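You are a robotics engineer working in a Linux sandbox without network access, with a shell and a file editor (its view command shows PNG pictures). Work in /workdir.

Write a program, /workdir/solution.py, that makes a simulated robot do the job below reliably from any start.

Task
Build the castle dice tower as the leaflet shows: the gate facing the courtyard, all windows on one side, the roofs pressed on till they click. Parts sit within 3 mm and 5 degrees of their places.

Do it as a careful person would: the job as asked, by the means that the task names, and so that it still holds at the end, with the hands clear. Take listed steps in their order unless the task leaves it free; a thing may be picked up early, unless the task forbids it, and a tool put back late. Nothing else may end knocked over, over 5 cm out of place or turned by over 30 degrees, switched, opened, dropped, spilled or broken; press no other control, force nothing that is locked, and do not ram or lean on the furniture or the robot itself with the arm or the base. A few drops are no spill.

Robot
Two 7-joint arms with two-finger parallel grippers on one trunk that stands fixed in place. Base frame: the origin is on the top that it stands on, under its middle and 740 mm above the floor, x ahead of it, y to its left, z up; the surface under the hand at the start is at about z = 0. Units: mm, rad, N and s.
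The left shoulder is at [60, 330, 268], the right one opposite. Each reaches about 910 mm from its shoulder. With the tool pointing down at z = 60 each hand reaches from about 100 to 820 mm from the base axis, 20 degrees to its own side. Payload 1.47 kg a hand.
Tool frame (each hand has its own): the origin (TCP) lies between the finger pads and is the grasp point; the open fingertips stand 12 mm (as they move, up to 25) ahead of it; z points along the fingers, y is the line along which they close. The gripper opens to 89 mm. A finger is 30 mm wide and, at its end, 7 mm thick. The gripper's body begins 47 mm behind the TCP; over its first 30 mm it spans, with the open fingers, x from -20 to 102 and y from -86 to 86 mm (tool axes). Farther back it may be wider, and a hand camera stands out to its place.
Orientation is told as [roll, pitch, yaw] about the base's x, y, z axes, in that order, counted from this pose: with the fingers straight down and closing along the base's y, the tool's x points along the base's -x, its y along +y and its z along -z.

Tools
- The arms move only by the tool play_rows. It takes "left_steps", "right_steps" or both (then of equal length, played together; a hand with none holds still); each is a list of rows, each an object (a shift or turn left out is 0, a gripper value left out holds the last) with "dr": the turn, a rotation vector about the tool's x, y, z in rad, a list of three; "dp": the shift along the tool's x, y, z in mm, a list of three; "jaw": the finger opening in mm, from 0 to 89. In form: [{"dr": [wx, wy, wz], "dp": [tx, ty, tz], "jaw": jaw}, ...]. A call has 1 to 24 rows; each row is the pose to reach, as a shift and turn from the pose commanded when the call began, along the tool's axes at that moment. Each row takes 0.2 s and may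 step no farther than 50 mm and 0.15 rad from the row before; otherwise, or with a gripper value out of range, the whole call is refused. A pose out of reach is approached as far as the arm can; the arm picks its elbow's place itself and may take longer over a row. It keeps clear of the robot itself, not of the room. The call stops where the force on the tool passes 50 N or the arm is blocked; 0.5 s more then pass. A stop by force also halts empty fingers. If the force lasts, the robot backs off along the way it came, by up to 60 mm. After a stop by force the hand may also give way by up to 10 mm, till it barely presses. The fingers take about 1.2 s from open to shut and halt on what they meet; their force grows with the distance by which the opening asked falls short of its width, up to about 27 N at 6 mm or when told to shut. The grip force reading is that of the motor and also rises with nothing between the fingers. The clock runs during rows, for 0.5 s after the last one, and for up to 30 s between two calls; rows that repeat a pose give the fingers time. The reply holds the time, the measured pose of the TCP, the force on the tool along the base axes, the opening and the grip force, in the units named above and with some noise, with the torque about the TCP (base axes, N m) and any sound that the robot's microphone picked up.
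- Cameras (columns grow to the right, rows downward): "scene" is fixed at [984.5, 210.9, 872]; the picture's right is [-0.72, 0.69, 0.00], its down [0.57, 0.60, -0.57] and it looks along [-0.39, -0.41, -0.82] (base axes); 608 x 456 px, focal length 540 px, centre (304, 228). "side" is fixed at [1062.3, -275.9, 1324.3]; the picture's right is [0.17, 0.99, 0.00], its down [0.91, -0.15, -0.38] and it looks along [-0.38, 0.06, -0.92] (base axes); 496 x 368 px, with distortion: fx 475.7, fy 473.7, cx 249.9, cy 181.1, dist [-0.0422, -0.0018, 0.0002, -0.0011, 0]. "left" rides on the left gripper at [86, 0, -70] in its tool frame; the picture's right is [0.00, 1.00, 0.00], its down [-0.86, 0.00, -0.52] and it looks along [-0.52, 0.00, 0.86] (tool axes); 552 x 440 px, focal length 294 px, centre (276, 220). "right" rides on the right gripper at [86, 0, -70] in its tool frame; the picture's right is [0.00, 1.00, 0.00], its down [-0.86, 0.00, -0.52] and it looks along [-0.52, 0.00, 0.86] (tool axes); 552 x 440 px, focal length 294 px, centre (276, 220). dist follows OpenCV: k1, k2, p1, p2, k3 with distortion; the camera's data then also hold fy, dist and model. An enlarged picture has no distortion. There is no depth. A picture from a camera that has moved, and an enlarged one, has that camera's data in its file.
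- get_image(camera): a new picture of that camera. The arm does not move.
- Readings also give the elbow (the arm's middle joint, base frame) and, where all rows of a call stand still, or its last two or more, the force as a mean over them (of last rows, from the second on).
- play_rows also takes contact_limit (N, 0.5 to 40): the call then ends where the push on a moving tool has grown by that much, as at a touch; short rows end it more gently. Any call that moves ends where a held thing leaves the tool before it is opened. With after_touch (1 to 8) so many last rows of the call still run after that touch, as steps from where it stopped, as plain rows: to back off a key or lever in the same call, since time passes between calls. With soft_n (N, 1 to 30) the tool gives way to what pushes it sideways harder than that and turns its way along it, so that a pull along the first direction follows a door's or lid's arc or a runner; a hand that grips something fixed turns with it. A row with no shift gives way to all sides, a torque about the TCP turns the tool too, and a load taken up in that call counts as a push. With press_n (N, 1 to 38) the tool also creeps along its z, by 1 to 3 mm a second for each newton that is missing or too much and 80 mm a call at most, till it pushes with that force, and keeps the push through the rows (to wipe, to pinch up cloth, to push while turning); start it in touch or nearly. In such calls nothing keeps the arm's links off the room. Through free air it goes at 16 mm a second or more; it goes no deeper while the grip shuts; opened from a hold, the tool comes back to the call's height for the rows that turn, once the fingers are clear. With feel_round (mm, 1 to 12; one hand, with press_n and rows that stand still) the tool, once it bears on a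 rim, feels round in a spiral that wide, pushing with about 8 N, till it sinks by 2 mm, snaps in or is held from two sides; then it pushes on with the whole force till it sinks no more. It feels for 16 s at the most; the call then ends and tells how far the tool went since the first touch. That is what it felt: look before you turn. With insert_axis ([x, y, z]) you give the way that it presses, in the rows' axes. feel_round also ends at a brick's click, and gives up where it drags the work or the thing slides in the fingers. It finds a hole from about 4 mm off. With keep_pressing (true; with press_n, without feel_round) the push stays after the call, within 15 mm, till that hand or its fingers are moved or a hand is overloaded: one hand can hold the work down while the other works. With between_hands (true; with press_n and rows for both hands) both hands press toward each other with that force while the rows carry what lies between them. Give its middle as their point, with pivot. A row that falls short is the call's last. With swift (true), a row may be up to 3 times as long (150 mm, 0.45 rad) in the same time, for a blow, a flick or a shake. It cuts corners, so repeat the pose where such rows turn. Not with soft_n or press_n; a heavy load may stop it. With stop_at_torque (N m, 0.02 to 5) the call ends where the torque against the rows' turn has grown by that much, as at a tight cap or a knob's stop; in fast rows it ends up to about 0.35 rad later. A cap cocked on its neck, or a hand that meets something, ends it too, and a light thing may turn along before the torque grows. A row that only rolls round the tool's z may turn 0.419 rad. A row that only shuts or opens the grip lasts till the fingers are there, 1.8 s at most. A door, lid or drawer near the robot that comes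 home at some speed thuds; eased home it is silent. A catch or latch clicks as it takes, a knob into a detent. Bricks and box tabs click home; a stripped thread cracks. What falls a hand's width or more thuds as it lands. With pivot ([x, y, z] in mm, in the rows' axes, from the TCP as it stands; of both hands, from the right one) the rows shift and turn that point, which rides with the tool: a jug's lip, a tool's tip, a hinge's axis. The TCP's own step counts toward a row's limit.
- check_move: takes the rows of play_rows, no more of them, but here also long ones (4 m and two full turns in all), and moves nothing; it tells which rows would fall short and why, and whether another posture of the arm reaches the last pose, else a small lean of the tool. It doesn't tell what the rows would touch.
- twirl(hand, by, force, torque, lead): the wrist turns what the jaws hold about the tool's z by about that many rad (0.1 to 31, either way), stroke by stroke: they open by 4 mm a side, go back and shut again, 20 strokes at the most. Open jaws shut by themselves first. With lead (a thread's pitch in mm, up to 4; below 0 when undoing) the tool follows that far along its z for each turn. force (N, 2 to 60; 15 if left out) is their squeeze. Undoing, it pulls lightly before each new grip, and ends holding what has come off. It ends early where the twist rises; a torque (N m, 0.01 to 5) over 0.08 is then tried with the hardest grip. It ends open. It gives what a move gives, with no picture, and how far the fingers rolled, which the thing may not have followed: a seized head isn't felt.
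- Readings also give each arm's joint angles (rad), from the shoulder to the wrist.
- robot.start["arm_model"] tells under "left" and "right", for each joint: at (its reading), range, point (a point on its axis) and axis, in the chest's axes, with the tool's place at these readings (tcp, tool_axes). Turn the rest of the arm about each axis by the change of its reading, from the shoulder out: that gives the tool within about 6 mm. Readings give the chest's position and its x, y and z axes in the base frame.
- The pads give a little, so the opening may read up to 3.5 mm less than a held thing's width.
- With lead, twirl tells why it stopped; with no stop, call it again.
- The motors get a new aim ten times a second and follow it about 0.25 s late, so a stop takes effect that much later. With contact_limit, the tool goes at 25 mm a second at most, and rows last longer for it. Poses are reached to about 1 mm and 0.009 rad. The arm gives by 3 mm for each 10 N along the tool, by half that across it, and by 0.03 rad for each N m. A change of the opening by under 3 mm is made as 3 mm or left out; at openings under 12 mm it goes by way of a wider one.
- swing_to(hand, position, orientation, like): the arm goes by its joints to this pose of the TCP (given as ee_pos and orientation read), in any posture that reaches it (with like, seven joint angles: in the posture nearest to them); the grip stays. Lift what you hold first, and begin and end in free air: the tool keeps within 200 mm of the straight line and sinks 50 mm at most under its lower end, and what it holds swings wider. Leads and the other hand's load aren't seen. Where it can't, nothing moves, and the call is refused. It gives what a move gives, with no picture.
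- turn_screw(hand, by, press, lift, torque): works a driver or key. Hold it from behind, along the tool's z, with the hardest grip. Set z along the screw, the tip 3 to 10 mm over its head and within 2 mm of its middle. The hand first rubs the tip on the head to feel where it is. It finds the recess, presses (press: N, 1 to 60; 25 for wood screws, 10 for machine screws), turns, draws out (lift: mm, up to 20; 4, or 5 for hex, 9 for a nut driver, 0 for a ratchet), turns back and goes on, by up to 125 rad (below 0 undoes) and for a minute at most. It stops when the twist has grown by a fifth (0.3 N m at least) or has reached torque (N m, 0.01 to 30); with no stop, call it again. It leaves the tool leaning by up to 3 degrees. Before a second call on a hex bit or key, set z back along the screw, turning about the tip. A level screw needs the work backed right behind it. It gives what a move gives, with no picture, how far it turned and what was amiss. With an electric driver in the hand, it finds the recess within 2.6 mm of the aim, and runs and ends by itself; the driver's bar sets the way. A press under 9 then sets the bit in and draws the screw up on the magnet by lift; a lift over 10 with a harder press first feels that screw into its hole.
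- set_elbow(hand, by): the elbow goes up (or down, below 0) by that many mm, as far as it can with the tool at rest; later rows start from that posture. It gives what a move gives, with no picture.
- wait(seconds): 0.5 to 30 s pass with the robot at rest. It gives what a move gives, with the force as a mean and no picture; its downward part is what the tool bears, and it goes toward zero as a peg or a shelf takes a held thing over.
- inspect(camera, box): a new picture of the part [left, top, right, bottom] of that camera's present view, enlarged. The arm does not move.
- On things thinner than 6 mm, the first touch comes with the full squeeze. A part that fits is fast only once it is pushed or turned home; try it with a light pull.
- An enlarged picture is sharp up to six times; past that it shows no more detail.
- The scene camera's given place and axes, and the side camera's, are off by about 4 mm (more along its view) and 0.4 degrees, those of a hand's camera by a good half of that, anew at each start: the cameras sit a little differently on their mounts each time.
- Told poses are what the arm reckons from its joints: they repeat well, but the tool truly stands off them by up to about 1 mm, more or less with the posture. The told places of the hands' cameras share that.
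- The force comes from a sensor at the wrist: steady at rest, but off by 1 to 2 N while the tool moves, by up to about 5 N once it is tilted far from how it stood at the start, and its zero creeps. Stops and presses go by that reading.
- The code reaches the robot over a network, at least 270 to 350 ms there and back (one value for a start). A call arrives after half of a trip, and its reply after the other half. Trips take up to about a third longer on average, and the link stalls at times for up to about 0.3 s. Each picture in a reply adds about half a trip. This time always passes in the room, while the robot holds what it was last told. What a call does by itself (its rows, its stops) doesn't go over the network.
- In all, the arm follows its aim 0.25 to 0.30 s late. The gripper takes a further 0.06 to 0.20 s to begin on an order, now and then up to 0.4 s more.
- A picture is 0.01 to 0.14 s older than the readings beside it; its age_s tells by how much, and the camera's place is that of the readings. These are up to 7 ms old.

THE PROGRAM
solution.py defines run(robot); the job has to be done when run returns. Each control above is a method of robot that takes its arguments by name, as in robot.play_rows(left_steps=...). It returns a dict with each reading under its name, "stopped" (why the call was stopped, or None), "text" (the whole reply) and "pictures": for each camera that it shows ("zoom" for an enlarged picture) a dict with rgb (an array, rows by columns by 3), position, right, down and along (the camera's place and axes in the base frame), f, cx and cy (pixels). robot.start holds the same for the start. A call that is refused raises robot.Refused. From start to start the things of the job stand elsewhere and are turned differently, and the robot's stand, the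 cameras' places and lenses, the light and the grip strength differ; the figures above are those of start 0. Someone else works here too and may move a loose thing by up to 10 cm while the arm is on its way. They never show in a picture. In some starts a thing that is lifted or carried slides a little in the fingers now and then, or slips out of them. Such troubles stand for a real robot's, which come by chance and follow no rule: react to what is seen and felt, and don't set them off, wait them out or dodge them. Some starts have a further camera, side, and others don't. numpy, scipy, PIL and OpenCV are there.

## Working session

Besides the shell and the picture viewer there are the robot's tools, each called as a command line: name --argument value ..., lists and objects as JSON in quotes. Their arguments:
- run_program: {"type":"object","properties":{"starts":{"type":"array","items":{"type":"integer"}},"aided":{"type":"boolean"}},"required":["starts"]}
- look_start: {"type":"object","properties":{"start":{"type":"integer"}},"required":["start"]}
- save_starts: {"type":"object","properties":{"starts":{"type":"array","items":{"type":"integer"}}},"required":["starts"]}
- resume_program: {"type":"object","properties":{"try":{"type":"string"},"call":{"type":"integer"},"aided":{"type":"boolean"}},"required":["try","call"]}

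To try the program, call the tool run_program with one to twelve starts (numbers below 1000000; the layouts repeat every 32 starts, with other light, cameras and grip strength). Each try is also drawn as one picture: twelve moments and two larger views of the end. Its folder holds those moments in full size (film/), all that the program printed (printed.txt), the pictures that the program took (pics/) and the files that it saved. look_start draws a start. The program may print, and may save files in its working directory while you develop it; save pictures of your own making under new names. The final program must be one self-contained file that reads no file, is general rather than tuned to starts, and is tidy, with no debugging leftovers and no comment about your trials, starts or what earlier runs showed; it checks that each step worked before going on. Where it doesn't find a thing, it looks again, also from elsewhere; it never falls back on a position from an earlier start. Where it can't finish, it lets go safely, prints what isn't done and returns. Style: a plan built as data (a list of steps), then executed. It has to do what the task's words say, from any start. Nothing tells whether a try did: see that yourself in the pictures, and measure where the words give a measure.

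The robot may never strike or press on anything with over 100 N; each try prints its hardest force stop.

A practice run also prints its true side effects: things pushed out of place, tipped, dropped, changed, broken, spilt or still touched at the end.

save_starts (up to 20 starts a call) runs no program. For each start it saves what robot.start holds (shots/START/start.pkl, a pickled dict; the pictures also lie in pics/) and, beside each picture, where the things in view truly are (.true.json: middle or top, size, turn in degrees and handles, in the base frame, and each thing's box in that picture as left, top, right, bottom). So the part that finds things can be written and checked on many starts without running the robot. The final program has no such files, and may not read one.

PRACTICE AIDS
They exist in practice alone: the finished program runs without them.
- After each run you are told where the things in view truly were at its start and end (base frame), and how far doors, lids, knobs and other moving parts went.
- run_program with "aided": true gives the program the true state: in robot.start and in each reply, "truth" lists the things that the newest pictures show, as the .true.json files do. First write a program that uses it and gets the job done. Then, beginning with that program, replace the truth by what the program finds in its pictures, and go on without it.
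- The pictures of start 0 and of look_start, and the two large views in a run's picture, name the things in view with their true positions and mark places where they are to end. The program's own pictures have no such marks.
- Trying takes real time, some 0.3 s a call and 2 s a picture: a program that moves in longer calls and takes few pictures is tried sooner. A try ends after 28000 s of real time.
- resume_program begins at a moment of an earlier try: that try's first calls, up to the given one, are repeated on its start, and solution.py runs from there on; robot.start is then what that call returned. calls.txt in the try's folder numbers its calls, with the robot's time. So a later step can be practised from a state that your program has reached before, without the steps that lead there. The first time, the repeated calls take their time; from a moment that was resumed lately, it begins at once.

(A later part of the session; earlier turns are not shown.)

```bash
cd /workdir && cat src/d_arm.py src/e_planner.py
```

```text
# ------------------------------------------------------------------ arms

TURN_STEP = 0.5 * DEG  # rows take effect in steps of this angle and of 1 mm
MOUNT = frame((86, 0, -70.5), pitch=-31.15 * DEG) @ frame(yaw=np.pi / 2)  # a hand's camera in the tool's frame


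def chain_of_balls(start, end, radius):
    """Rows [x, y, z, radius] of balls that fill a rod."""
    count = int(norm(np.subtract(end, start)) / radius) + 2
    return np.c_[np.linspace(start, end, count), np.full(count, radius)]


def carried(poses, balls):
    """The balls as each of the poses carries them."""
    centres = balls[:, :3] @ poses[:, :3, :3].transpose(0, 2, 1) + poses[:, None, :3, 3]
    return np.dstack([centres, np.broadcast_to(balls[:, 3], centres.shape[:2])])


@lru_cache(None)
def hand_balls(opening):
    """Balls in the tool's frame that fill the gripper and its camera."""
    y, tip = opening / 2, fingertip(opening)
    half = [(x, y + 3.5, tip - back, 3.5) for x in np.linspace(-12.5, 12.5, 6) for back in np.arange(3.5, 40, 5)]
    half += [(x, y + out, tip, 0) for x in (-16, 16) for out in (0, 7)]
    half += [(x, y + 8.5, tip - back, 5.5) for x in (-5, 5) for back in (17.5, 25, 33, 41)]
    half += [(x, y + out, tip - back, 13) for x in (-6, 6) for out, back in ((13, 50), (28, 60))]
    half += [(0, y / 2 + 32, -64, 19), (0, 24, -72, 27), (0, 14, -102, 40)]
    body = [(0, 0, -72, 27), (0, 0, -140, 42), (-45, 0, -100, 23), (93, 0, -81, 25), (65, 0, -112, 20)]
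    return np.r_[half, np.array(half) * (1, -1, 1, 1), body]


class Balls:
    """Stands in for a shape where only clearances count."""

    def __init__(self, balls):
        self.centres, self.radii = balls[:, :3], balls[:, 3]
        self.corners = np.r_[self.centres - self.radii[:, None], self.centres + self.radii[:, None]]

    def distance(self, points):
        return (cdist(points, self.centres) - self.radii).min(1)


class Chain:
    """The joints of one arm; works on many postures at once."""

    def __init__(self, model, chest):
        self.limits = np.array(model["range"], float)
        undo, points, axes = chest, [], []
        for point, axis, reading in zip(model["point"], model["axis"], model["at"]):
            axis = np.array(axis) / norm(axis)
            points.append(apply(undo, point))
            axes.append(undo[:3, :3] @ axis)
            undo = undo @ frame(point) @ from_vector(np.r_[0, 0, 0, -reading * axis]) @ inv(frame(point))
        self.points, self.axes = np.array(points), np.array(axes)
        self.home = undo @ axes_pose(model["tcp"], model["tool_axes"])
        self.twists = np.zeros((7, 4, 4))
        self.twists[:, :3, :3] = [np.cross(np.eye(3), axis) for axis in axes]
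        self.twists[:, :3, 3] = np.cross(points, axes)
        forearm = points[4] + axes[4] * ((points[3] - points[4]) @ axes[4])
        bend = points[6] - 97 * self.home[:3, 2]
        self.balls = [(1, chain_of_balls((points[0] + points[2]) / 2, points[2], 75)),
                      (3, chain_of_balls(points[3], forearm, 62)),
                      (4, chain_of_balls(forearm, points[4], 55)),
                      (5, chain_of_balls(points[5], bend, 55)),
                      (5, chain_of_balls(bend, points[6], 45))]

    def links(self, joints):
        angles = np.atleast_2d(joints)[..., None, None]
        links = np.eye(4) + np.sin(angles) * self.twists + (1 - np.cos(angles)) * (self.twists @ self.twists)
        for k in range(1, 7):
            links[:, k] = links[:, k - 1] @ links[:, k]
        return links

    def tools(self, joints):
        return self.links(joints)[:, 6] @ self.home

    def body(self, joints):
        links = self.links(joints)
        return np.concatenate([carried(links[:, k], balls) for k, balls in self.balls], axis=1)

    def solve(self, tools, seed=None):
        """Elbow-up postures for these poses of the tool, and how far each keeps off limits and stretched joints."""
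        def turn_left(now):
            return Rotation.from_matrix(tools[:, :3, :3] @ now[:, :3, :3].transpose(0, 2, 1)).as_rotvec()

        joints = np.tile([0, 0.4, 0, 1.7, 0, 1.04, 0] if seed is None else seed, (len(tools), 1)).astype(float)
        if seed is None:
            wrist = tools[:, :3, 3] - 247 * tools[:, :3, 2] - self.points[0]
            joints[:, 0] = np.arctan2(wrist[:, 1], wrist[:, 0]) * self.axes[0, 2]
            left = self.tools(joints)[:, :3, :3].transpose(0, 2, 1) @ tools[:, :3, :3]
            roll = np.arctan2(left[:, 1, 0] - left[:, 0, 1], left[:, 0, 0] + left[:, 1, 1])
            joints[:, 6] = roll * (self.axes[6] @ self.home[:3, 2])
        free = [0, 1, 3, 4, 5, 6]
        for _ in range(20):
            links = self.links(joints)
            now = links[:, 6] @ self.home
            error = np.c_[tools[:, :3, 3] - now[:, :3, 3], 200 * turn_left(now)]
            if np.abs(error).max() < 0.05:
                break
            axes = np.einsum("nkij,kj->nki", links[..., :3, :3], self.axes)
            points = np.einsum("nkij,kj->nki", links[..., :3, :3], self.points) + links[..., :3, 3]
            gain = np.dstack([np.cross(axes, now[:, None, :3, 3] - points), 200 * axes])[:, free]
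            step = np.linalg.solve(gain @ gain.transpose(0, 2, 1) + 25 * np.eye(6), gain @ error[..., None])[..., 0]
            joints[:, free] += step / np.maximum(1, np.abs(step).max(1, keepdims=True) / 0.4)
        if seed is None:
            joints[:, 6] = (joints[:, 6] + np.pi) % (2 * np.pi) - np.pi
        leeway = np.c_[joints - self.limits[:, 0], self.limits[:, 1] - joints,
                       1.25 - np.abs(joints[:, 3] - 1.8), np.abs(joints[:, 5]) - 0.05]
        return joints, np.where(norm(error, axis=1) < 0.5, leeway.min(1), -1)


class Arm:
    """One arm with its gripper and camera. Both arms share the dict of the newest readings."""

    def __init__(self, robot, side, readings):
        self.robot, self.side, self.readings = robot, side, readings
        self.chain = Chain(robot.start["arm_model"][side], axes_pose(readings["chest position"], readings["chest axes"]))
        picture = robot.start["pictures"][side]
        mount = calibrate(picture, self.opening, MOUNT)
        self.mount = mount.pose if mount.quality > 0.6 else inv(self.tool) @ camera_pose(picture)
        self.lens = View(picture)
        self.rest = frame((330, np.sign(self.chain.points[0, 1]) * 500, 330), np.pi) @ DOWN
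        self.settled = True
        self.clicks = 0  # how many were heard during its moves
        self.twin = []  # the room that the other arm takes up while it is parked
        self.load = self.grip = self.origin = None  # what it holds, how, and where it took it from
        self.goal = self.rest
        self.shunned = []  # goals at which something went wrong

    @property
    def tool(self):
        return frame(self.readings[f"{self.side}_ee_pos"], *self.readings[f"{self.side}_orientation"][::-1]) @ DOWN

    @property
    def joints(self):
        return np.array(self.readings[f"{self.side}_joint angles"], float)

    @property
    def opening(self):
        return self.readings[f"{self.side}_opening"]

    @property
    def resting(self):
        return apart(self.tool, self.rest) < 30

    def bulk(self, joints, opening):
        """The room that the other arm has to leave to this one in a posture, as a shape and its pose."""
        hand = carried(self.chain.tools(joints), hand_balls(round(opening)))[0]
        balls = np.r_[hand, self.chain.body(joints)[0]]
        balls[:, 3] *= np.where(balls[:, 3] > 15, 1.3, 1)
        return Balls(balls), np.eye(4)

    def parked_bulk(self):
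        joints, _ = self.chain.solve(self.rest[None])
        return [self.bulk(joints, 89), (column_shape(), frame(self.chain.points[0] * (1, 1, 0)))]

    def note(self, reply, may_stop=False):
        self.readings.update(reply)
        self.settled = False
        self.clicks += "snap" in reply["text"]
        if self.load:
            self.load.pose = self.tool @ inv(self.grip.hold)
            if abs(self.opening - self.grip.width) > 2.5:
                lost, self.load = self.load, None
                lost.known = False
                raise Trouble(f"the {lost.kind} slipped out of the fingers")
        if reply["stopped"] and not may_stop:
            raise Trouble(f"the {self.side} arm was stopped: {reply['stopped']}")
        return reply

    def play(self, rows, **options):
        return self.note(self.robot.play_rows(**{f"{self.side}_steps": rows}, **options), "contact_limit" in options)

    def jaw(self, opening):
        self.play([{"jaw": float(np.clip(opening, 0, 89))}])

    def glide(self, goal, pace=35.0, point=(0, 0, 0), jaw=None, **options):
        """Goes straight to the goal at `pace` mm a row; `point`, in the tool's frame, arrives most exactly."""
        move = inv(self.tool) @ goal
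        wanted = to_vector(move)[3:]
        turns = (np.round(wanted / TURN_STEP) + list(product((-1, 0, 1), (-1, 0, 1), (0,)))) * TURN_STEP
        shifts = apply(move, point) - Rotation.from_rotvec(turns).apply(np.array(point, float))
        best = np.argmin(norm(shifts - np.round(shifts), axis=1) ** 2 + (30 * norm(turns - wanted, axis=1)) ** 2)
        shift, turn = np.round(shifts[best]), turns[best]
        count = int(np.clip(np.ceil(max(norm(shift) / pace, norm(turn) / 0.13)), 1, 22))
        shares = np.minimum(np.arange(1, count + 3) / count, 1)
        rows = [{"dp": (share * shift).tolist(), "dr": (share * turn).tolist()} for share in shares]
        if jaw is not None:
            rows[0]["jaw"] = float(np.clip(jaw, 0, 89))
        return self.play(rows, **options)

    def carry(self, pose, pace=5.0, force=4.0):
        """Brings what the hand holds straight to the pose; tells whether it got there without a touch."""
        point = inv(self.grip.hold)[:3, 3]
        return not self.glide(pose @ self.grip.hold, pace, point, contact_limit=force)["stopped"]

    def aim(self, pose, within=0.5):
        """Like `carry`, but corrects what is left over."""
        for _ in range(3):
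            if not self.carry(pose):
                return False
            if apart(self.load.pose, pose) < within:
                break
        return True

    def holds_at(self, pose):
        """Notes where the held part is seen to be."""
        self.load.pose, self.grip = pose, replace(self.grip, hold=inv(pose) @ self.tool)

    def bear_down(self, rows, force, **options):
        """Plays the rows while the tool presses straight down."""
        if lean(self.tool @ DOWN) > 0.12:
            options["insert_axis"] = (-self.tool[2, :3]).tolist()
        self.play(rows, press_n=force, **options)

    def swing(self, joints, halvings=3):
        """Goes by its joints to the posture; a swing that is refused is made in two halves."""
        goal = self.chain.tools(joints)[0]
        orientation = Rotation.from_matrix((goal @ DOWN)[:3, :3]).as_euler("xyz")
        try:
            self.note(self.robot.swing_to(hand=self.side, position=goal[:3, 3].tolist(),
                                          orientation=orientation.tolist(), like=joints.tolist()))
        except self.robot.Refused:
            if not halvings:
                raise
            self.swing((self.joints + joints) / 2, halvings - 1)
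            self.swing(joints, halvings - 1)

    def look(self, points=None):
        """A picture from the hand's camera at rest, enlarged round the points."""
        if not self.settled:
            self.note(self.robot.wait(seconds=0.5))
            self.settled = True
        self.lens.pose = self.tool @ self.mount
        if points is None:
            picture = self.robot.get_image(camera=self.side)["pictures"][self.side]
        else:
            picture = self.robot.inspect(camera=self.side, box=self.lens.box_round(points))["pictures"]["zoom"]
        return View(picture, self.lens.pose, self.lens.mat)


# ------------------------------------------------------------------ planning of grips and ways

HOVER = 55.0  # height from which a hand goes straight down to a part
RELEASE = 4.0  # how far each finger opens to let go
MEETING_HEIGHT = 250.0  # where one hand passes a part to the other


def clearance(balls, solids):
    """For each set of balls, how far it keeps off the table and the solids, up to 30 mm."""
    centres, radii = balls[..., :3], balls[..., 3]
    gaps = np.minimum(centres[..., 2] - radii, 30.0)
    low, high = (centres - radii[..., None]).min(1), (centres + radii[..., None]).max(1)
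    for shape, pose in solids:
        corners = apply(pose, shape.corners)
        first, last = corners.min(0) - 30, corners.max(0) + 30
        sets = np.flatnonzero(((high > first) & (low < last)).all(1))
        reach = radii[sets, :, None]
        row, column = np.nonzero(((centres[sets] + reach > first) & (centres[sets] - reach < last)).all(2))
        near = sets[row], column
        if len(row):
            gaps[near] = np.minimum(gaps[near], shape.distance(apply(inv(pose), centres[near])) - radii[near])
    return gaps.min(1)


def wrists(tools):
    return tools[:, :3, 3] - 247 * tools[:, :3, 2]


def within_reason(tools):
    """Which poses of the tool have the wrist off the table and, unless high up, the fingers about level."""
    return ((np.abs(tools[:, 2, 1]) < 0.25) | (tools[:, 2, 3] > MEETING_HEIGHT)) & (wrists(tools)[:, 2] > 70)


def posture_costs(arm, tools, opening, solids, least=1.0):
    """How awkward each pose of the tool is to come straight down to; infinite where that cannot be done."""
    solids = solids + arm.twin
    costs, gaps = np.full(len(tools), np.inf), np.full(len(tools), -np.inf)
    left = np.flatnonzero(within_reason(tools) & (norm(wrists(tools) - arm.chain.points[0], axis=1) < 730))
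    if len(left):
        gaps[left] = clearance(carried(tools[left], hand_balls(opening)), solids)
        left = np.flatnonzero(gaps > least)
    if len(left):
        joints, leeway = arm.chain.solve(tools[left])
        above, leeway_above = arm.chain.solve(frame(HOVER * UP) @ tools[left])
        room = clearance(arm.chain.body(joints), solids)
        gaps[left] = np.minimum(gaps[left], clearance(carried(frame(20 * UP) @ tools[left], hand_balls(opening)), solids))
        strain = ramp(np.abs(joints[:, 6]), 2.0, 3.0) + ramp(joints[:, 3], 1.2, 0.7) + ramp(np.abs(joints[:, 5]), 0.6, 0.2)
        cost = 0.5 * strain + 0.5 * ramp(gaps[left], 5, 0) + ramp(room, 30, 0) + 0.1 * np.abs(joints[:, 4])
        for goal in arm.shunned:
            near = norm(tools[left, :3, 3] + HOVER * UP - goal[:3, 3], axis=1) < 35
            cost += near * ((tools[left, :3, :3] * goal[:3, :3]).sum((1, 2)) > 2.7)
        usable = (np.minimum(leeway, leeway_above) > 0.2) & (np.abs(above - joints).max(1) < 0.6)
        costs[left] = np.where(usable & (room > 0) & (gaps[left] > least), cost, np.inf)
    return costs


@dataclass(frozen=True, eq=False)
class Grip:
    hold: np.ndarray  # the tool in the part's frame
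    width: float
    slack: float  # the room for each finger as it comes down
    cost: float
    dig: float = 0.0  # how much deeper the fingertips go in the end, to the ground itself
    felt: bool = False  # whether a touch has told how deep the part sits in the fingers

    @property
    def opening(self):
        return self.width + 2 * self.slack


@lru_cache(None)
def grips(shape):
    """The ways to hold a part, the plainest first."""
    found = []
    for pinch, width, depths, offsets, cost in shape.pinches:
        for angle, flip, depth, offset, slack in product(np.arange(-120, 121, 7.5), (0, np.pi), depths, offsets, (6, 3)):
            hold = pinch @ frame(pitch=angle * DEG) @ frame(yaw=flip) @ DOWN
            hold = hold @ frame((offset, 0, depth - fingertip(width)))
            extra = abs(angle) / 30 + abs(offset) / 12 + 0.2 * (depth != depths[0]) + 0.4 * (slack < 6)
            found.append(Grip(hold, width, slack, cost + extra))
    return sorted(found, key=lambda grip: grip.cost)


@lru_cache(None)
def nips(shape):
    """The ways to hold a flat part by its edges, the plainest first."""
    found = [Grip(nip @ frame(yaw=flip) @ DOWN @ frame((0, 0, -fingertip(width))), width, slack, cost + (slack < 5), 3.0)
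             for (nip, width, cost), flip, slack in product(shape.nips, (0, np.pi), (5, 2.5))]
    return sorted(found, key=lambda grip: grip.cost)


def equal_turns(shape):
    """The turns about its z that leave a part as it was."""
    count = 1 if shape.ramp is not None else shape.turns or 24
    return [frame(yaw=2 * np.pi * k / count) for k in range(count)]


def grip_costs(arm, some, poses, solids, letting_go):
    """Posture costs for each of some grips at each pose of the part."""
    costs = np.zeros((len(some), len(poses)))
    openings = np.array([grip.width + 2 * RELEASE if letting_go else grip.opening for grip in some])
    for opening in np.unique(openings):
        holds = np.array([grip.hold for grip, wide in zip(some, openings) if wide == opening])
        tools = (np.array(poses) @ holds[:, None]).reshape(-1, 4, 4)
        costs[openings == opening] = posture_costs(arm, tools, opening, solids).reshape(len(holds), -1)
    return costs


@dataclass
class Transfer:
    cost: float
    arm: Arm
    grip: Grip
    source: np.ndarray
    goal: int  # which of the goals
    end: np.ndarray  # that goal


def transfers(arms, some, sources, goals, solids):
    """The ways to bring a part from one of its equal poses to a goal with one of some grips."""
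    some = [grip for grip in some if within_reason(sources @ grip.hold).any() and within_reason(goals @ grip.hold).any()]
    for arm in arms:
        taking = grip_costs(arm, some, sources, solids, letting_go=False)
        able = np.flatnonzero(np.isfinite(taking.min(1)))
        for k, placing in zip(able, grip_costs(arm, [some[k] for k in able], goals, solids, letting_go=True)):
            cost = some[k].cost + taking[k].min() + 0.3 * arm.resting
            for goal in np.flatnonzero(np.isfinite(placing)):
                yield Transfer(cost + placing[goal], arm, some[k], sources[taking[k].argmin()], goal, goals[goal])


def best_transfer(arms, shape, pose, goals, solids, onward=None, holds=grips):
    """The best way to bring a part to one of the goals in one grip, or None.

    With `onward`, a second grip has to lead from that goal to one of these poses.
    """
    sources, goals = pose @ np.array(equal_turns(shape)), np.reshape(goals, (-1, 4, 4))
    ways, further = [], np.full(len(goals), 0.0 if onward is None else np.inf)
    best, done, every = None, 0, holds(shape)
    while done < len(every) and not (best and best.cost < every[done].cost + 0.6):
        some = every[done:done + done // 2 + 4]
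        done += len(some)
        ways += transfers(arms, some, sources, goals, solids)
        if onward is not None:
            for way in transfers(arms, some, np.array(onward), goals, solids):
                further[way.goal] = min(further[way.goal], way.cost)
        best = min((way for way in ways if np.isfinite(further[way.goal])),
                   key=lambda way: way.cost + further[way.goal], default=None)
    return best


def best_handover(arms, shape, pose, goals, solids):
    """Two transfers for a flat part: one hand nips it and holds it upright in the air, the other takes it on."""
    spots = product((430, 520), (-120, 0, 120), (MEETING_HEIGHT + 5, MEETING_HEIGHT + 70))
    meetings = np.array([frame(spot, yaw) for spot, yaw in product(spots, np.arange(0, 360, 30) * DEG)])
    some = [grip for grip in nips(shape) if grip.cost < 2]
    firsts = list(transfers(arms, some, pose @ np.array(equal_turns(shape)), meetings, solids))
    pairs = []
    for giver, taker in (arms, arms[::-1]):
        if best_transfer([taker], shape, meetings[len(meetings) // 2], goals, solids) is None:
            continue
        toward = taker.chain.points[0] - giver.chain.points[0]
        ranked = sorted((first for first in firsts if first.arm is giver),
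                        key=lambda first: first.cost - (first.end @ first.grip.hold)[:3, 2] @ toward / 500)
        for first in ranked[:12]:
            joints, _ = giver.chain.solve((first.end @ first.grip.hold)[None])
            second = best_transfer([taker], shape, first.end, goals, solids + [giver.bulk(joints, first.grip.width)])
            if second:
                pairs.append([first, second])
                break
    return min(pairs, key=lambda pair: pair[0].cost + pair[1].cost, default=None)


def routes(arm, goal, solids):
    """Clear ways to the goal, short ones first: how far to rise, and the postures to swing through."""
    balls, solids = hand_balls(round(arm.opening)), solids + arm.twin
    if arm.load:
        points = np.concatenate([np.linspace(*edge, 4) for edge in arm.load.shape.edges])
        balls = np.r_[balls, np.c_[apply(inv(arm.grip.hold), points), np.zeros(len(points))]]
    heights = np.array([0, 30, 60, 100, 150])
    lifts = np.array([frame(height * UP) for height in heights])
    starts, start_leeway = arm.chain.solve(lifts @ arm.tool, arm.joints)
    ends, end_leeway = arm.chain.solve(lifts @ goal)
    options = list(product(np.flatnonzero((start_leeway > 0.08) | (heights == 0)), np.flatnonzero(end_leeway > 0.08),
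                           (0, 0.15, 0.35, 0.6)))
    options.sort(key=lambda o: heights[o[0]] + heights[o[1]] + 500 * o[2] + 60 * bool(o[2]))
    for margin, (a, b, back) in product((14, 6), options):
        between = (starts[a] + ends[b]) / 2 - back * np.array([0, 1, 0, -0.5, 0, -0.5, 0])
        stops = [starts[a]] + [between] * bool(back) + [ends[b]]
        for first, last in zip(stops, stops[1:]):
            joints = np.linspace(first, last, int(np.abs(last - first).max() / 0.06) + 3)
            tools = arm.chain.tools(joints)
            off_line = tools[:, :3, 3] - np.linspace(tools[0, :3, 3], tools[-1, :3, 3], len(tools))
            if (norm(off_line, axis=1).max() > 170 or tools[:, 2, 3].min() < tools[[0, -1], 2, 3].min() - 35
                    or clearance(carried(tools, balls), solids).min() < margin
                    or clearance(arm.chain.body(joints), solids).min() < margin - 14):
                break
        else:
            yield heights[a], stops[1:]
```

```bash
cd /workdir && cat src/f_table.py
```

```text
# ------------------------------------------------------------------ what is on the table

GROUNDS = {"courtyard": COURT_TOP, "orange tray": TRAY_FLOOR, "white tray": TRAY_FLOOR}
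OVERVIEW = 285.0  # the tool's height for a look over the table
FAINT, DOUBTFUL, SEEN, GOOD, CERTAIN = 0.33, 0.45, 0.62, 0.72, 0.88  # qualities of a fit


@dataclass(eq=False)
class Thing:
    kind: str
    home: str  # the ground on which to look for it first
    pose: np.ndarray = None  # where it was last seen
    known: bool = False  # whether it is still taken to be there
    seat: np.ndarray = None  # its place in the courtyard's frame, once it is built in
    berth: np.ndarray = None  # where it was first seen
    clicked: bool = False

    @property
    def shape(self):
        return SHAPES[self.kind]

    @property
    def middle(self):
        return apply(self.pose, self.shape.middle)


class Table:
    """Keeps track of the things on the table and moves the arms among them."""

    def __init__(self, robot, things):
        self.robot, self.things = robot, things
        readings = dict(robot.start)
        self.arms = [Arm(robot, side, readings) for side in ("left", "right")]
        self.arms[0].twin, self.arms[1].twin = self.arms[1].parked_bulk(), self.arms[0].parked_bulk()
        self.fixtures = [(stand_shape(), np.eye(4))]
        self.leaflet = headroom_shape(), np.eye(4)
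        self.courtyard = self.all("courtyard")[0]
        self.courtyard.seat = np.eye(4)

    def all(self, kind):
        return [thing for thing in self.things if thing.kind == kind]

    def known(self, *but):
        return [thing for thing in self.things if thing.known and thing not in but]

    def built(self):
        return [thing for thing in self.things if thing.seat is not None and thing is not self.courtyard]

    def solids(self, *but):
        return [(thing.shape, thing.pose) for thing in self.known(*but)] + self.fixtures + [self.leaflet]

    def occluders(self, arm, *but):
        return self.solids(*but) + [(fingers_shape(round(arm.opening)), arm.tool)]

    def ground(self, point):
        """The level of what a loose part would stand on at the point."""
        for thing in self.known():
            if thing.kind in GROUNDS and (np.abs(apply(inv(thing.pose), point)) < thing.shape.corners.max(0))[:2].all():
                return GROUNDS[thing.kind]
        return 0.0

    def relocate(self, thing, pose):
        """Notes where a thing is; what is built on the courtyard goes with it."""
        if thing is self.courtyard:
            for part in self.built():
                part.pose = pose @ inv(thing.pose) @ part.pose
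        if thing.pose is None:
            thing.berth = pose
            if thing.shape.holder and lean(pose) < 0.2:
                self.fixtures.append((thing.shape.holder, pose))
        thing.pose, thing.known = pose, True

    # ---- getting about

    def park(self, *but):
        for arm in self.arms:
            if arm not in but and not arm.resting:
                self.move(arm, arm.rest)

    def travel(self, arm, goal):
        self.park(arm)
        self.move(arm, goal)

    def move(self, arm, goal):
        arm.goal = goal
        if norm(arm.tool[:3, 3] - goal[:3, 3]) > 15 or angle_between(arm.tool, goal) > 0.15:
            busy = [other.bulk(other.joints, other.opening) for other in self.arms if not (other is arm or other.resting)]
            rise, postures = next(routes(arm, goal, self.solids(arm.load) + busy), (0, None))
            if not postures:
                raise Trouble(f"the {arm.side} arm finds no clear way")
            if rise:
                arm.glide(shifted(arm.tool, rise * UP))
            for joints in postures:
                arm.swing(joints)
        if norm(arm.tool[:3, 3] - goal[:3, 3]) > 4 or angle_between(arm.tool, goal) > 0.03:
            arm.glide(goal)

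    def hover_over(self, point):
        """Brings a hand high above the point, with its camera looking down on it; gives that arm, or None."""
        options = []
        for arm in [arm for arm in self.arms if arm.load] or self.arms:
            outward = np.arctan2(*(point - arm.chain.points[0])[1::-1])
            turns, tilts = np.array(list(product(np.arange(-90, 91, 30) * DEG, (0, 0.25, 0.5)))).T
            tools = np.array([frame((*point[:2], 0), outward, -tilt) @ frame(OVERVIEW * UP, np.pi + turn) @ DOWN
                              for turn, tilt in zip(turns, tilts)]) @ frame((0.2 * OVERVIEW, 0, 0))
            costs = posture_costs(arm, tools, 89, self.solids(arm.load), least=20) + np.abs(turns) + 4 * tilts
            options.append((costs.min() + norm(point - arm.tool[:3, 3]) / 300, tools[costs.argmin()], arm))
        cost, tool, arm = min(options, key=lambda option: option[0])
        if not np.isfinite(cost):
            return None
        self.travel(arm, tool)
        if not arm.load and arm.opening < 80:
            arm.jaw(89)
        return arm

    # ---- finding things

    def candidates(self, view, thing, others):
        """Where the thing may be in the view, in any of the ways it can lie; the likeliest first."""
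        ground = (lambda point: 0.0) if thing.kind in GROUNDS else self.ground
        count = 4 + 3 * sum(not other.known for other in self.all(thing.kind))
        found = [result for rest in thing.shape.rests for result in search(view, thing.shape, rest, ground, others, count)]
        return sorted(found, key=lambda result: 0.03 * lean(result.pose) - result.quality)

    def is_free(self, thing, pose):
        """Whether nothing else that is known takes up the room that the thing would have."""
        points = apply(pose, [(solid.mean(0) + corner) / 2 for solid in thing.shape.solids for corner in solid])
        return thing.kind in GROUNDS or all(other.shape.distance(apply(inv(other.pose), points)).min() > -1
                                            for other in self.known(thing) if other.kind not in GROUNDS)

    def note_sighting(self, thing, pose, view, others):
        if thing.shape.ramp is not None and lean(pose) < 0.2:
            pose = storey_turn(view, thing.shape, pose, others, thing.pose if thing.known else None)
        self.relocate(thing, pose)

    def close_up(self, arm, thing, pose, others):
        """An enlarged picture of where the thing should be, and its best fit in that."""
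        view = arm.look(thing.shape.surroundings(pose, 20))
        result = lock_on(view, thing.shape, pose, 4, others)
        if result.quality < CERTAIN:
            rivals = [rival for rival in self.candidates(view, thing, others) if self.is_free(thing, rival.pose)]
            if rivals and rivals[0].quality > result.quality + 0.05:
                result = rivals[0]
        if FAINT / 2 < result.quality < GOOD:
            askew = lock_on_askew(view, thing.shape, result.pose, others)
            lowest = apply(askew.pose, thing.shape.corners)[:, 2].min() - self.ground(askew.pose[:3, 3])
            if askew.quality > max(result.quality + 0.12, GOOD) and -6 < lowest < 16:
                result = askew
        return view, result

    def take_stock(self, arm, view, kind):
        """Notes the missing things of this kind that the view shows; a doubtful one gets a closer picture."""
        wanted = [thing for thing in self.all(kind) if not thing.known]
        doubts = 2 + len(wanted)
        others = self.occluders(arm, *self.built() * (kind in GROUNDS))
        for result in self.candidates(view, wanted[0], others):
            if not wanted or result.quality < FAINT or not self.is_free(wanted[0], result.pose):
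                continue
            best_view = view
            if result.quality < CERTAIN and kind not in GROUNDS:
                doubts -= 1
                if doubts < 0:
                    break
                best_view, result = self.close_up(arm, wanted[0], result.pose, others)
            if result.quality > (DOUBTFUL if kind in GROUNDS else SEEN):
                self.note_sighting(wanted.pop(), result.pose, best_view, others)

    def is_gone(self, arm, view, thing):
        """Whether the thing ought to show in the view, and shows neither there nor in a closer picture."""
        shape, others = thing.shape, self.occluders(arm, thing)
        points = apply(thing.pose, shape.samples(apply(inv(thing.pose), view.eye), shape.radius / 10)[0])
        if (view.inside(view.project(points)) & unhidden(points, view.eye, others)).mean() < 0.65:
            return False
        if lock_on(view, shape, thing.pose, 3, others).quality > SEEN:
            return False
        return lock_on(arm.look(shape.surroundings(thing.pose, 15)), shape, thing.pose, 3, others).quality < DOUBTFUL

    def overview(self, place, things):
        """Looks down on the place for whichever of the things are missing."""
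        arm = self.hover_over(place)
        if arm:
            view = arm.look(Shape.circle(*place[:2], 0, 185))
            known = self.known()
            for thing in self.known(arm.load, *self.built()):
                thing.known = not self.is_gone(arm, view, thing)
            for kind in dict.fromkeys(thing.kind for thing in self.things if thing in things + known and not thing.known):
                self.take_stock(arm, view, kind)

    def seek(self, things, hints=()):
        """Looks at the hinted places, at the things' last places and ever farther round, till all are found."""
        places = list(hints) + [thing.middle for thing in things if thing.pose is not None and not thing.known]
        grounds = [thing for thing in self.known() if thing.kind in GROUNDS]
        places += [ground.middle for ground in sorted(grounds, key=lambda ground: ground.kind != things[0].home)]
        places += [*Shape.circle(*places[0], 130, 4), *Shape.circle(*places[0], 320, 7)]
        for k, place in enumerate(places):
            if all(thing.known for thing in things):
                return
            if all(norm((place - earlier)[:2]) > 60 for earlier in places[:k]) and place[0] > 100:
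                self.overview(place, things)
        for thing in things:
            if not thing.known:
                raise Trouble(f"the {thing.kind} cannot be found")

    def sight(self, arm, thing):
        """Measures the pose of a loose thing from close by."""
        others = self.occluders(arm, thing)
        view, result = self.close_up(arm, thing, thing.pose, others)
        if result.quality < (DOUBTFUL if thing.shape.farthest(thing.pose, result.pose) < 3 else SEEN):
            thing.known = False
            raise Trouble(f"the {thing.kind} is not where it was")
        self.note_sighting(thing, result.pose, view, others)

    def hints(self, scene, kind):
        """Where the scene camera suggests that a ground lies, with the mat round it."""
        def merit(result):
            border = SHAPES[kind].surroundings(result.pose, 30) * (1, 1, 0)
            return result.quality + 0.5 * scene.tinge("mat", border).mean()

        found = sorted(self.candidates(scene, self.all(kind)[0], []), key=merit, reverse=True)
        return [result.pose[:3, 3] for result in found[:4]] or [np.array([480.0, 0.0, 0.0])]

    def survey(self):
        """Finds the leaflet, the courtyard, the trays and the parts on them."""
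        self.park()
        scene = View(self.robot.get_image(camera="scene")["pictures"]["scene"])
        hints = {kind: self.hints(scene, kind) for kind in GROUNDS}
        tents = [find_tent([scene], shape, facing(hints["courtyard"][0])) for shape in LEAFLETS]
        shape, tent = max(zip(LEAFLETS, tents), key=lambda pair: pair[1].quality)
        self.leaflet = shape, tent.pose
        self.seek([self.courtyard], hints["courtyard"])
        views = [scene] + [arm.look() for arm in self.arms if not arm.resting]
        self.leaflet = shape, find_tent(views, shape, np.array([[*tent.pose[:2, 3], heading(tent.pose)]])).pose
        for kind in GROUNDS:
            self.seek([thing for thing in self.things if thing.home == kind], hints[kind][:1])

    def free_places(self, thing):
        """Poses on the trays in which a part can be set down for a new grip."""
        shape = thing.shape
        trays = [tray for tray in self.known(self.courtyard) if tray.kind in GROUNDS]
        grid = list(product(*[np.linspace(-1, 1, 16) * (half - shape.radius) for half in (128, 115)], (TRAY_FLOOR,)))
        spots = np.concatenate([apply(tray.pose, grid) for tray in trays])
        room = np.min([other.distance(apply(inv(pose), spots + 4 * UP)) for other, pose in self.solids(thing, *trays)], 0)
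        detour = norm(spots - self.courtyard.middle, axis=1) + 0.3 * norm(spots - thing.middle, axis=1)
        best = []
        for k in np.argsort(detour - 4 * np.minimum(room, shape.radius + 50)):
            if room[k] > shape.radius + 5 and all(norm(spots[k] - spot) > 55 for spot in best):
                best.append(spots[k])
        return [shape.stood(frame(spot, yaw) @ shifted(rest, -apply(rest, shape.middle)), TRAY_FLOOR)
                for spot, yaw, rest in product(best[:6], np.arange(0, 360, 30) * DEG, shape.steady)]
```

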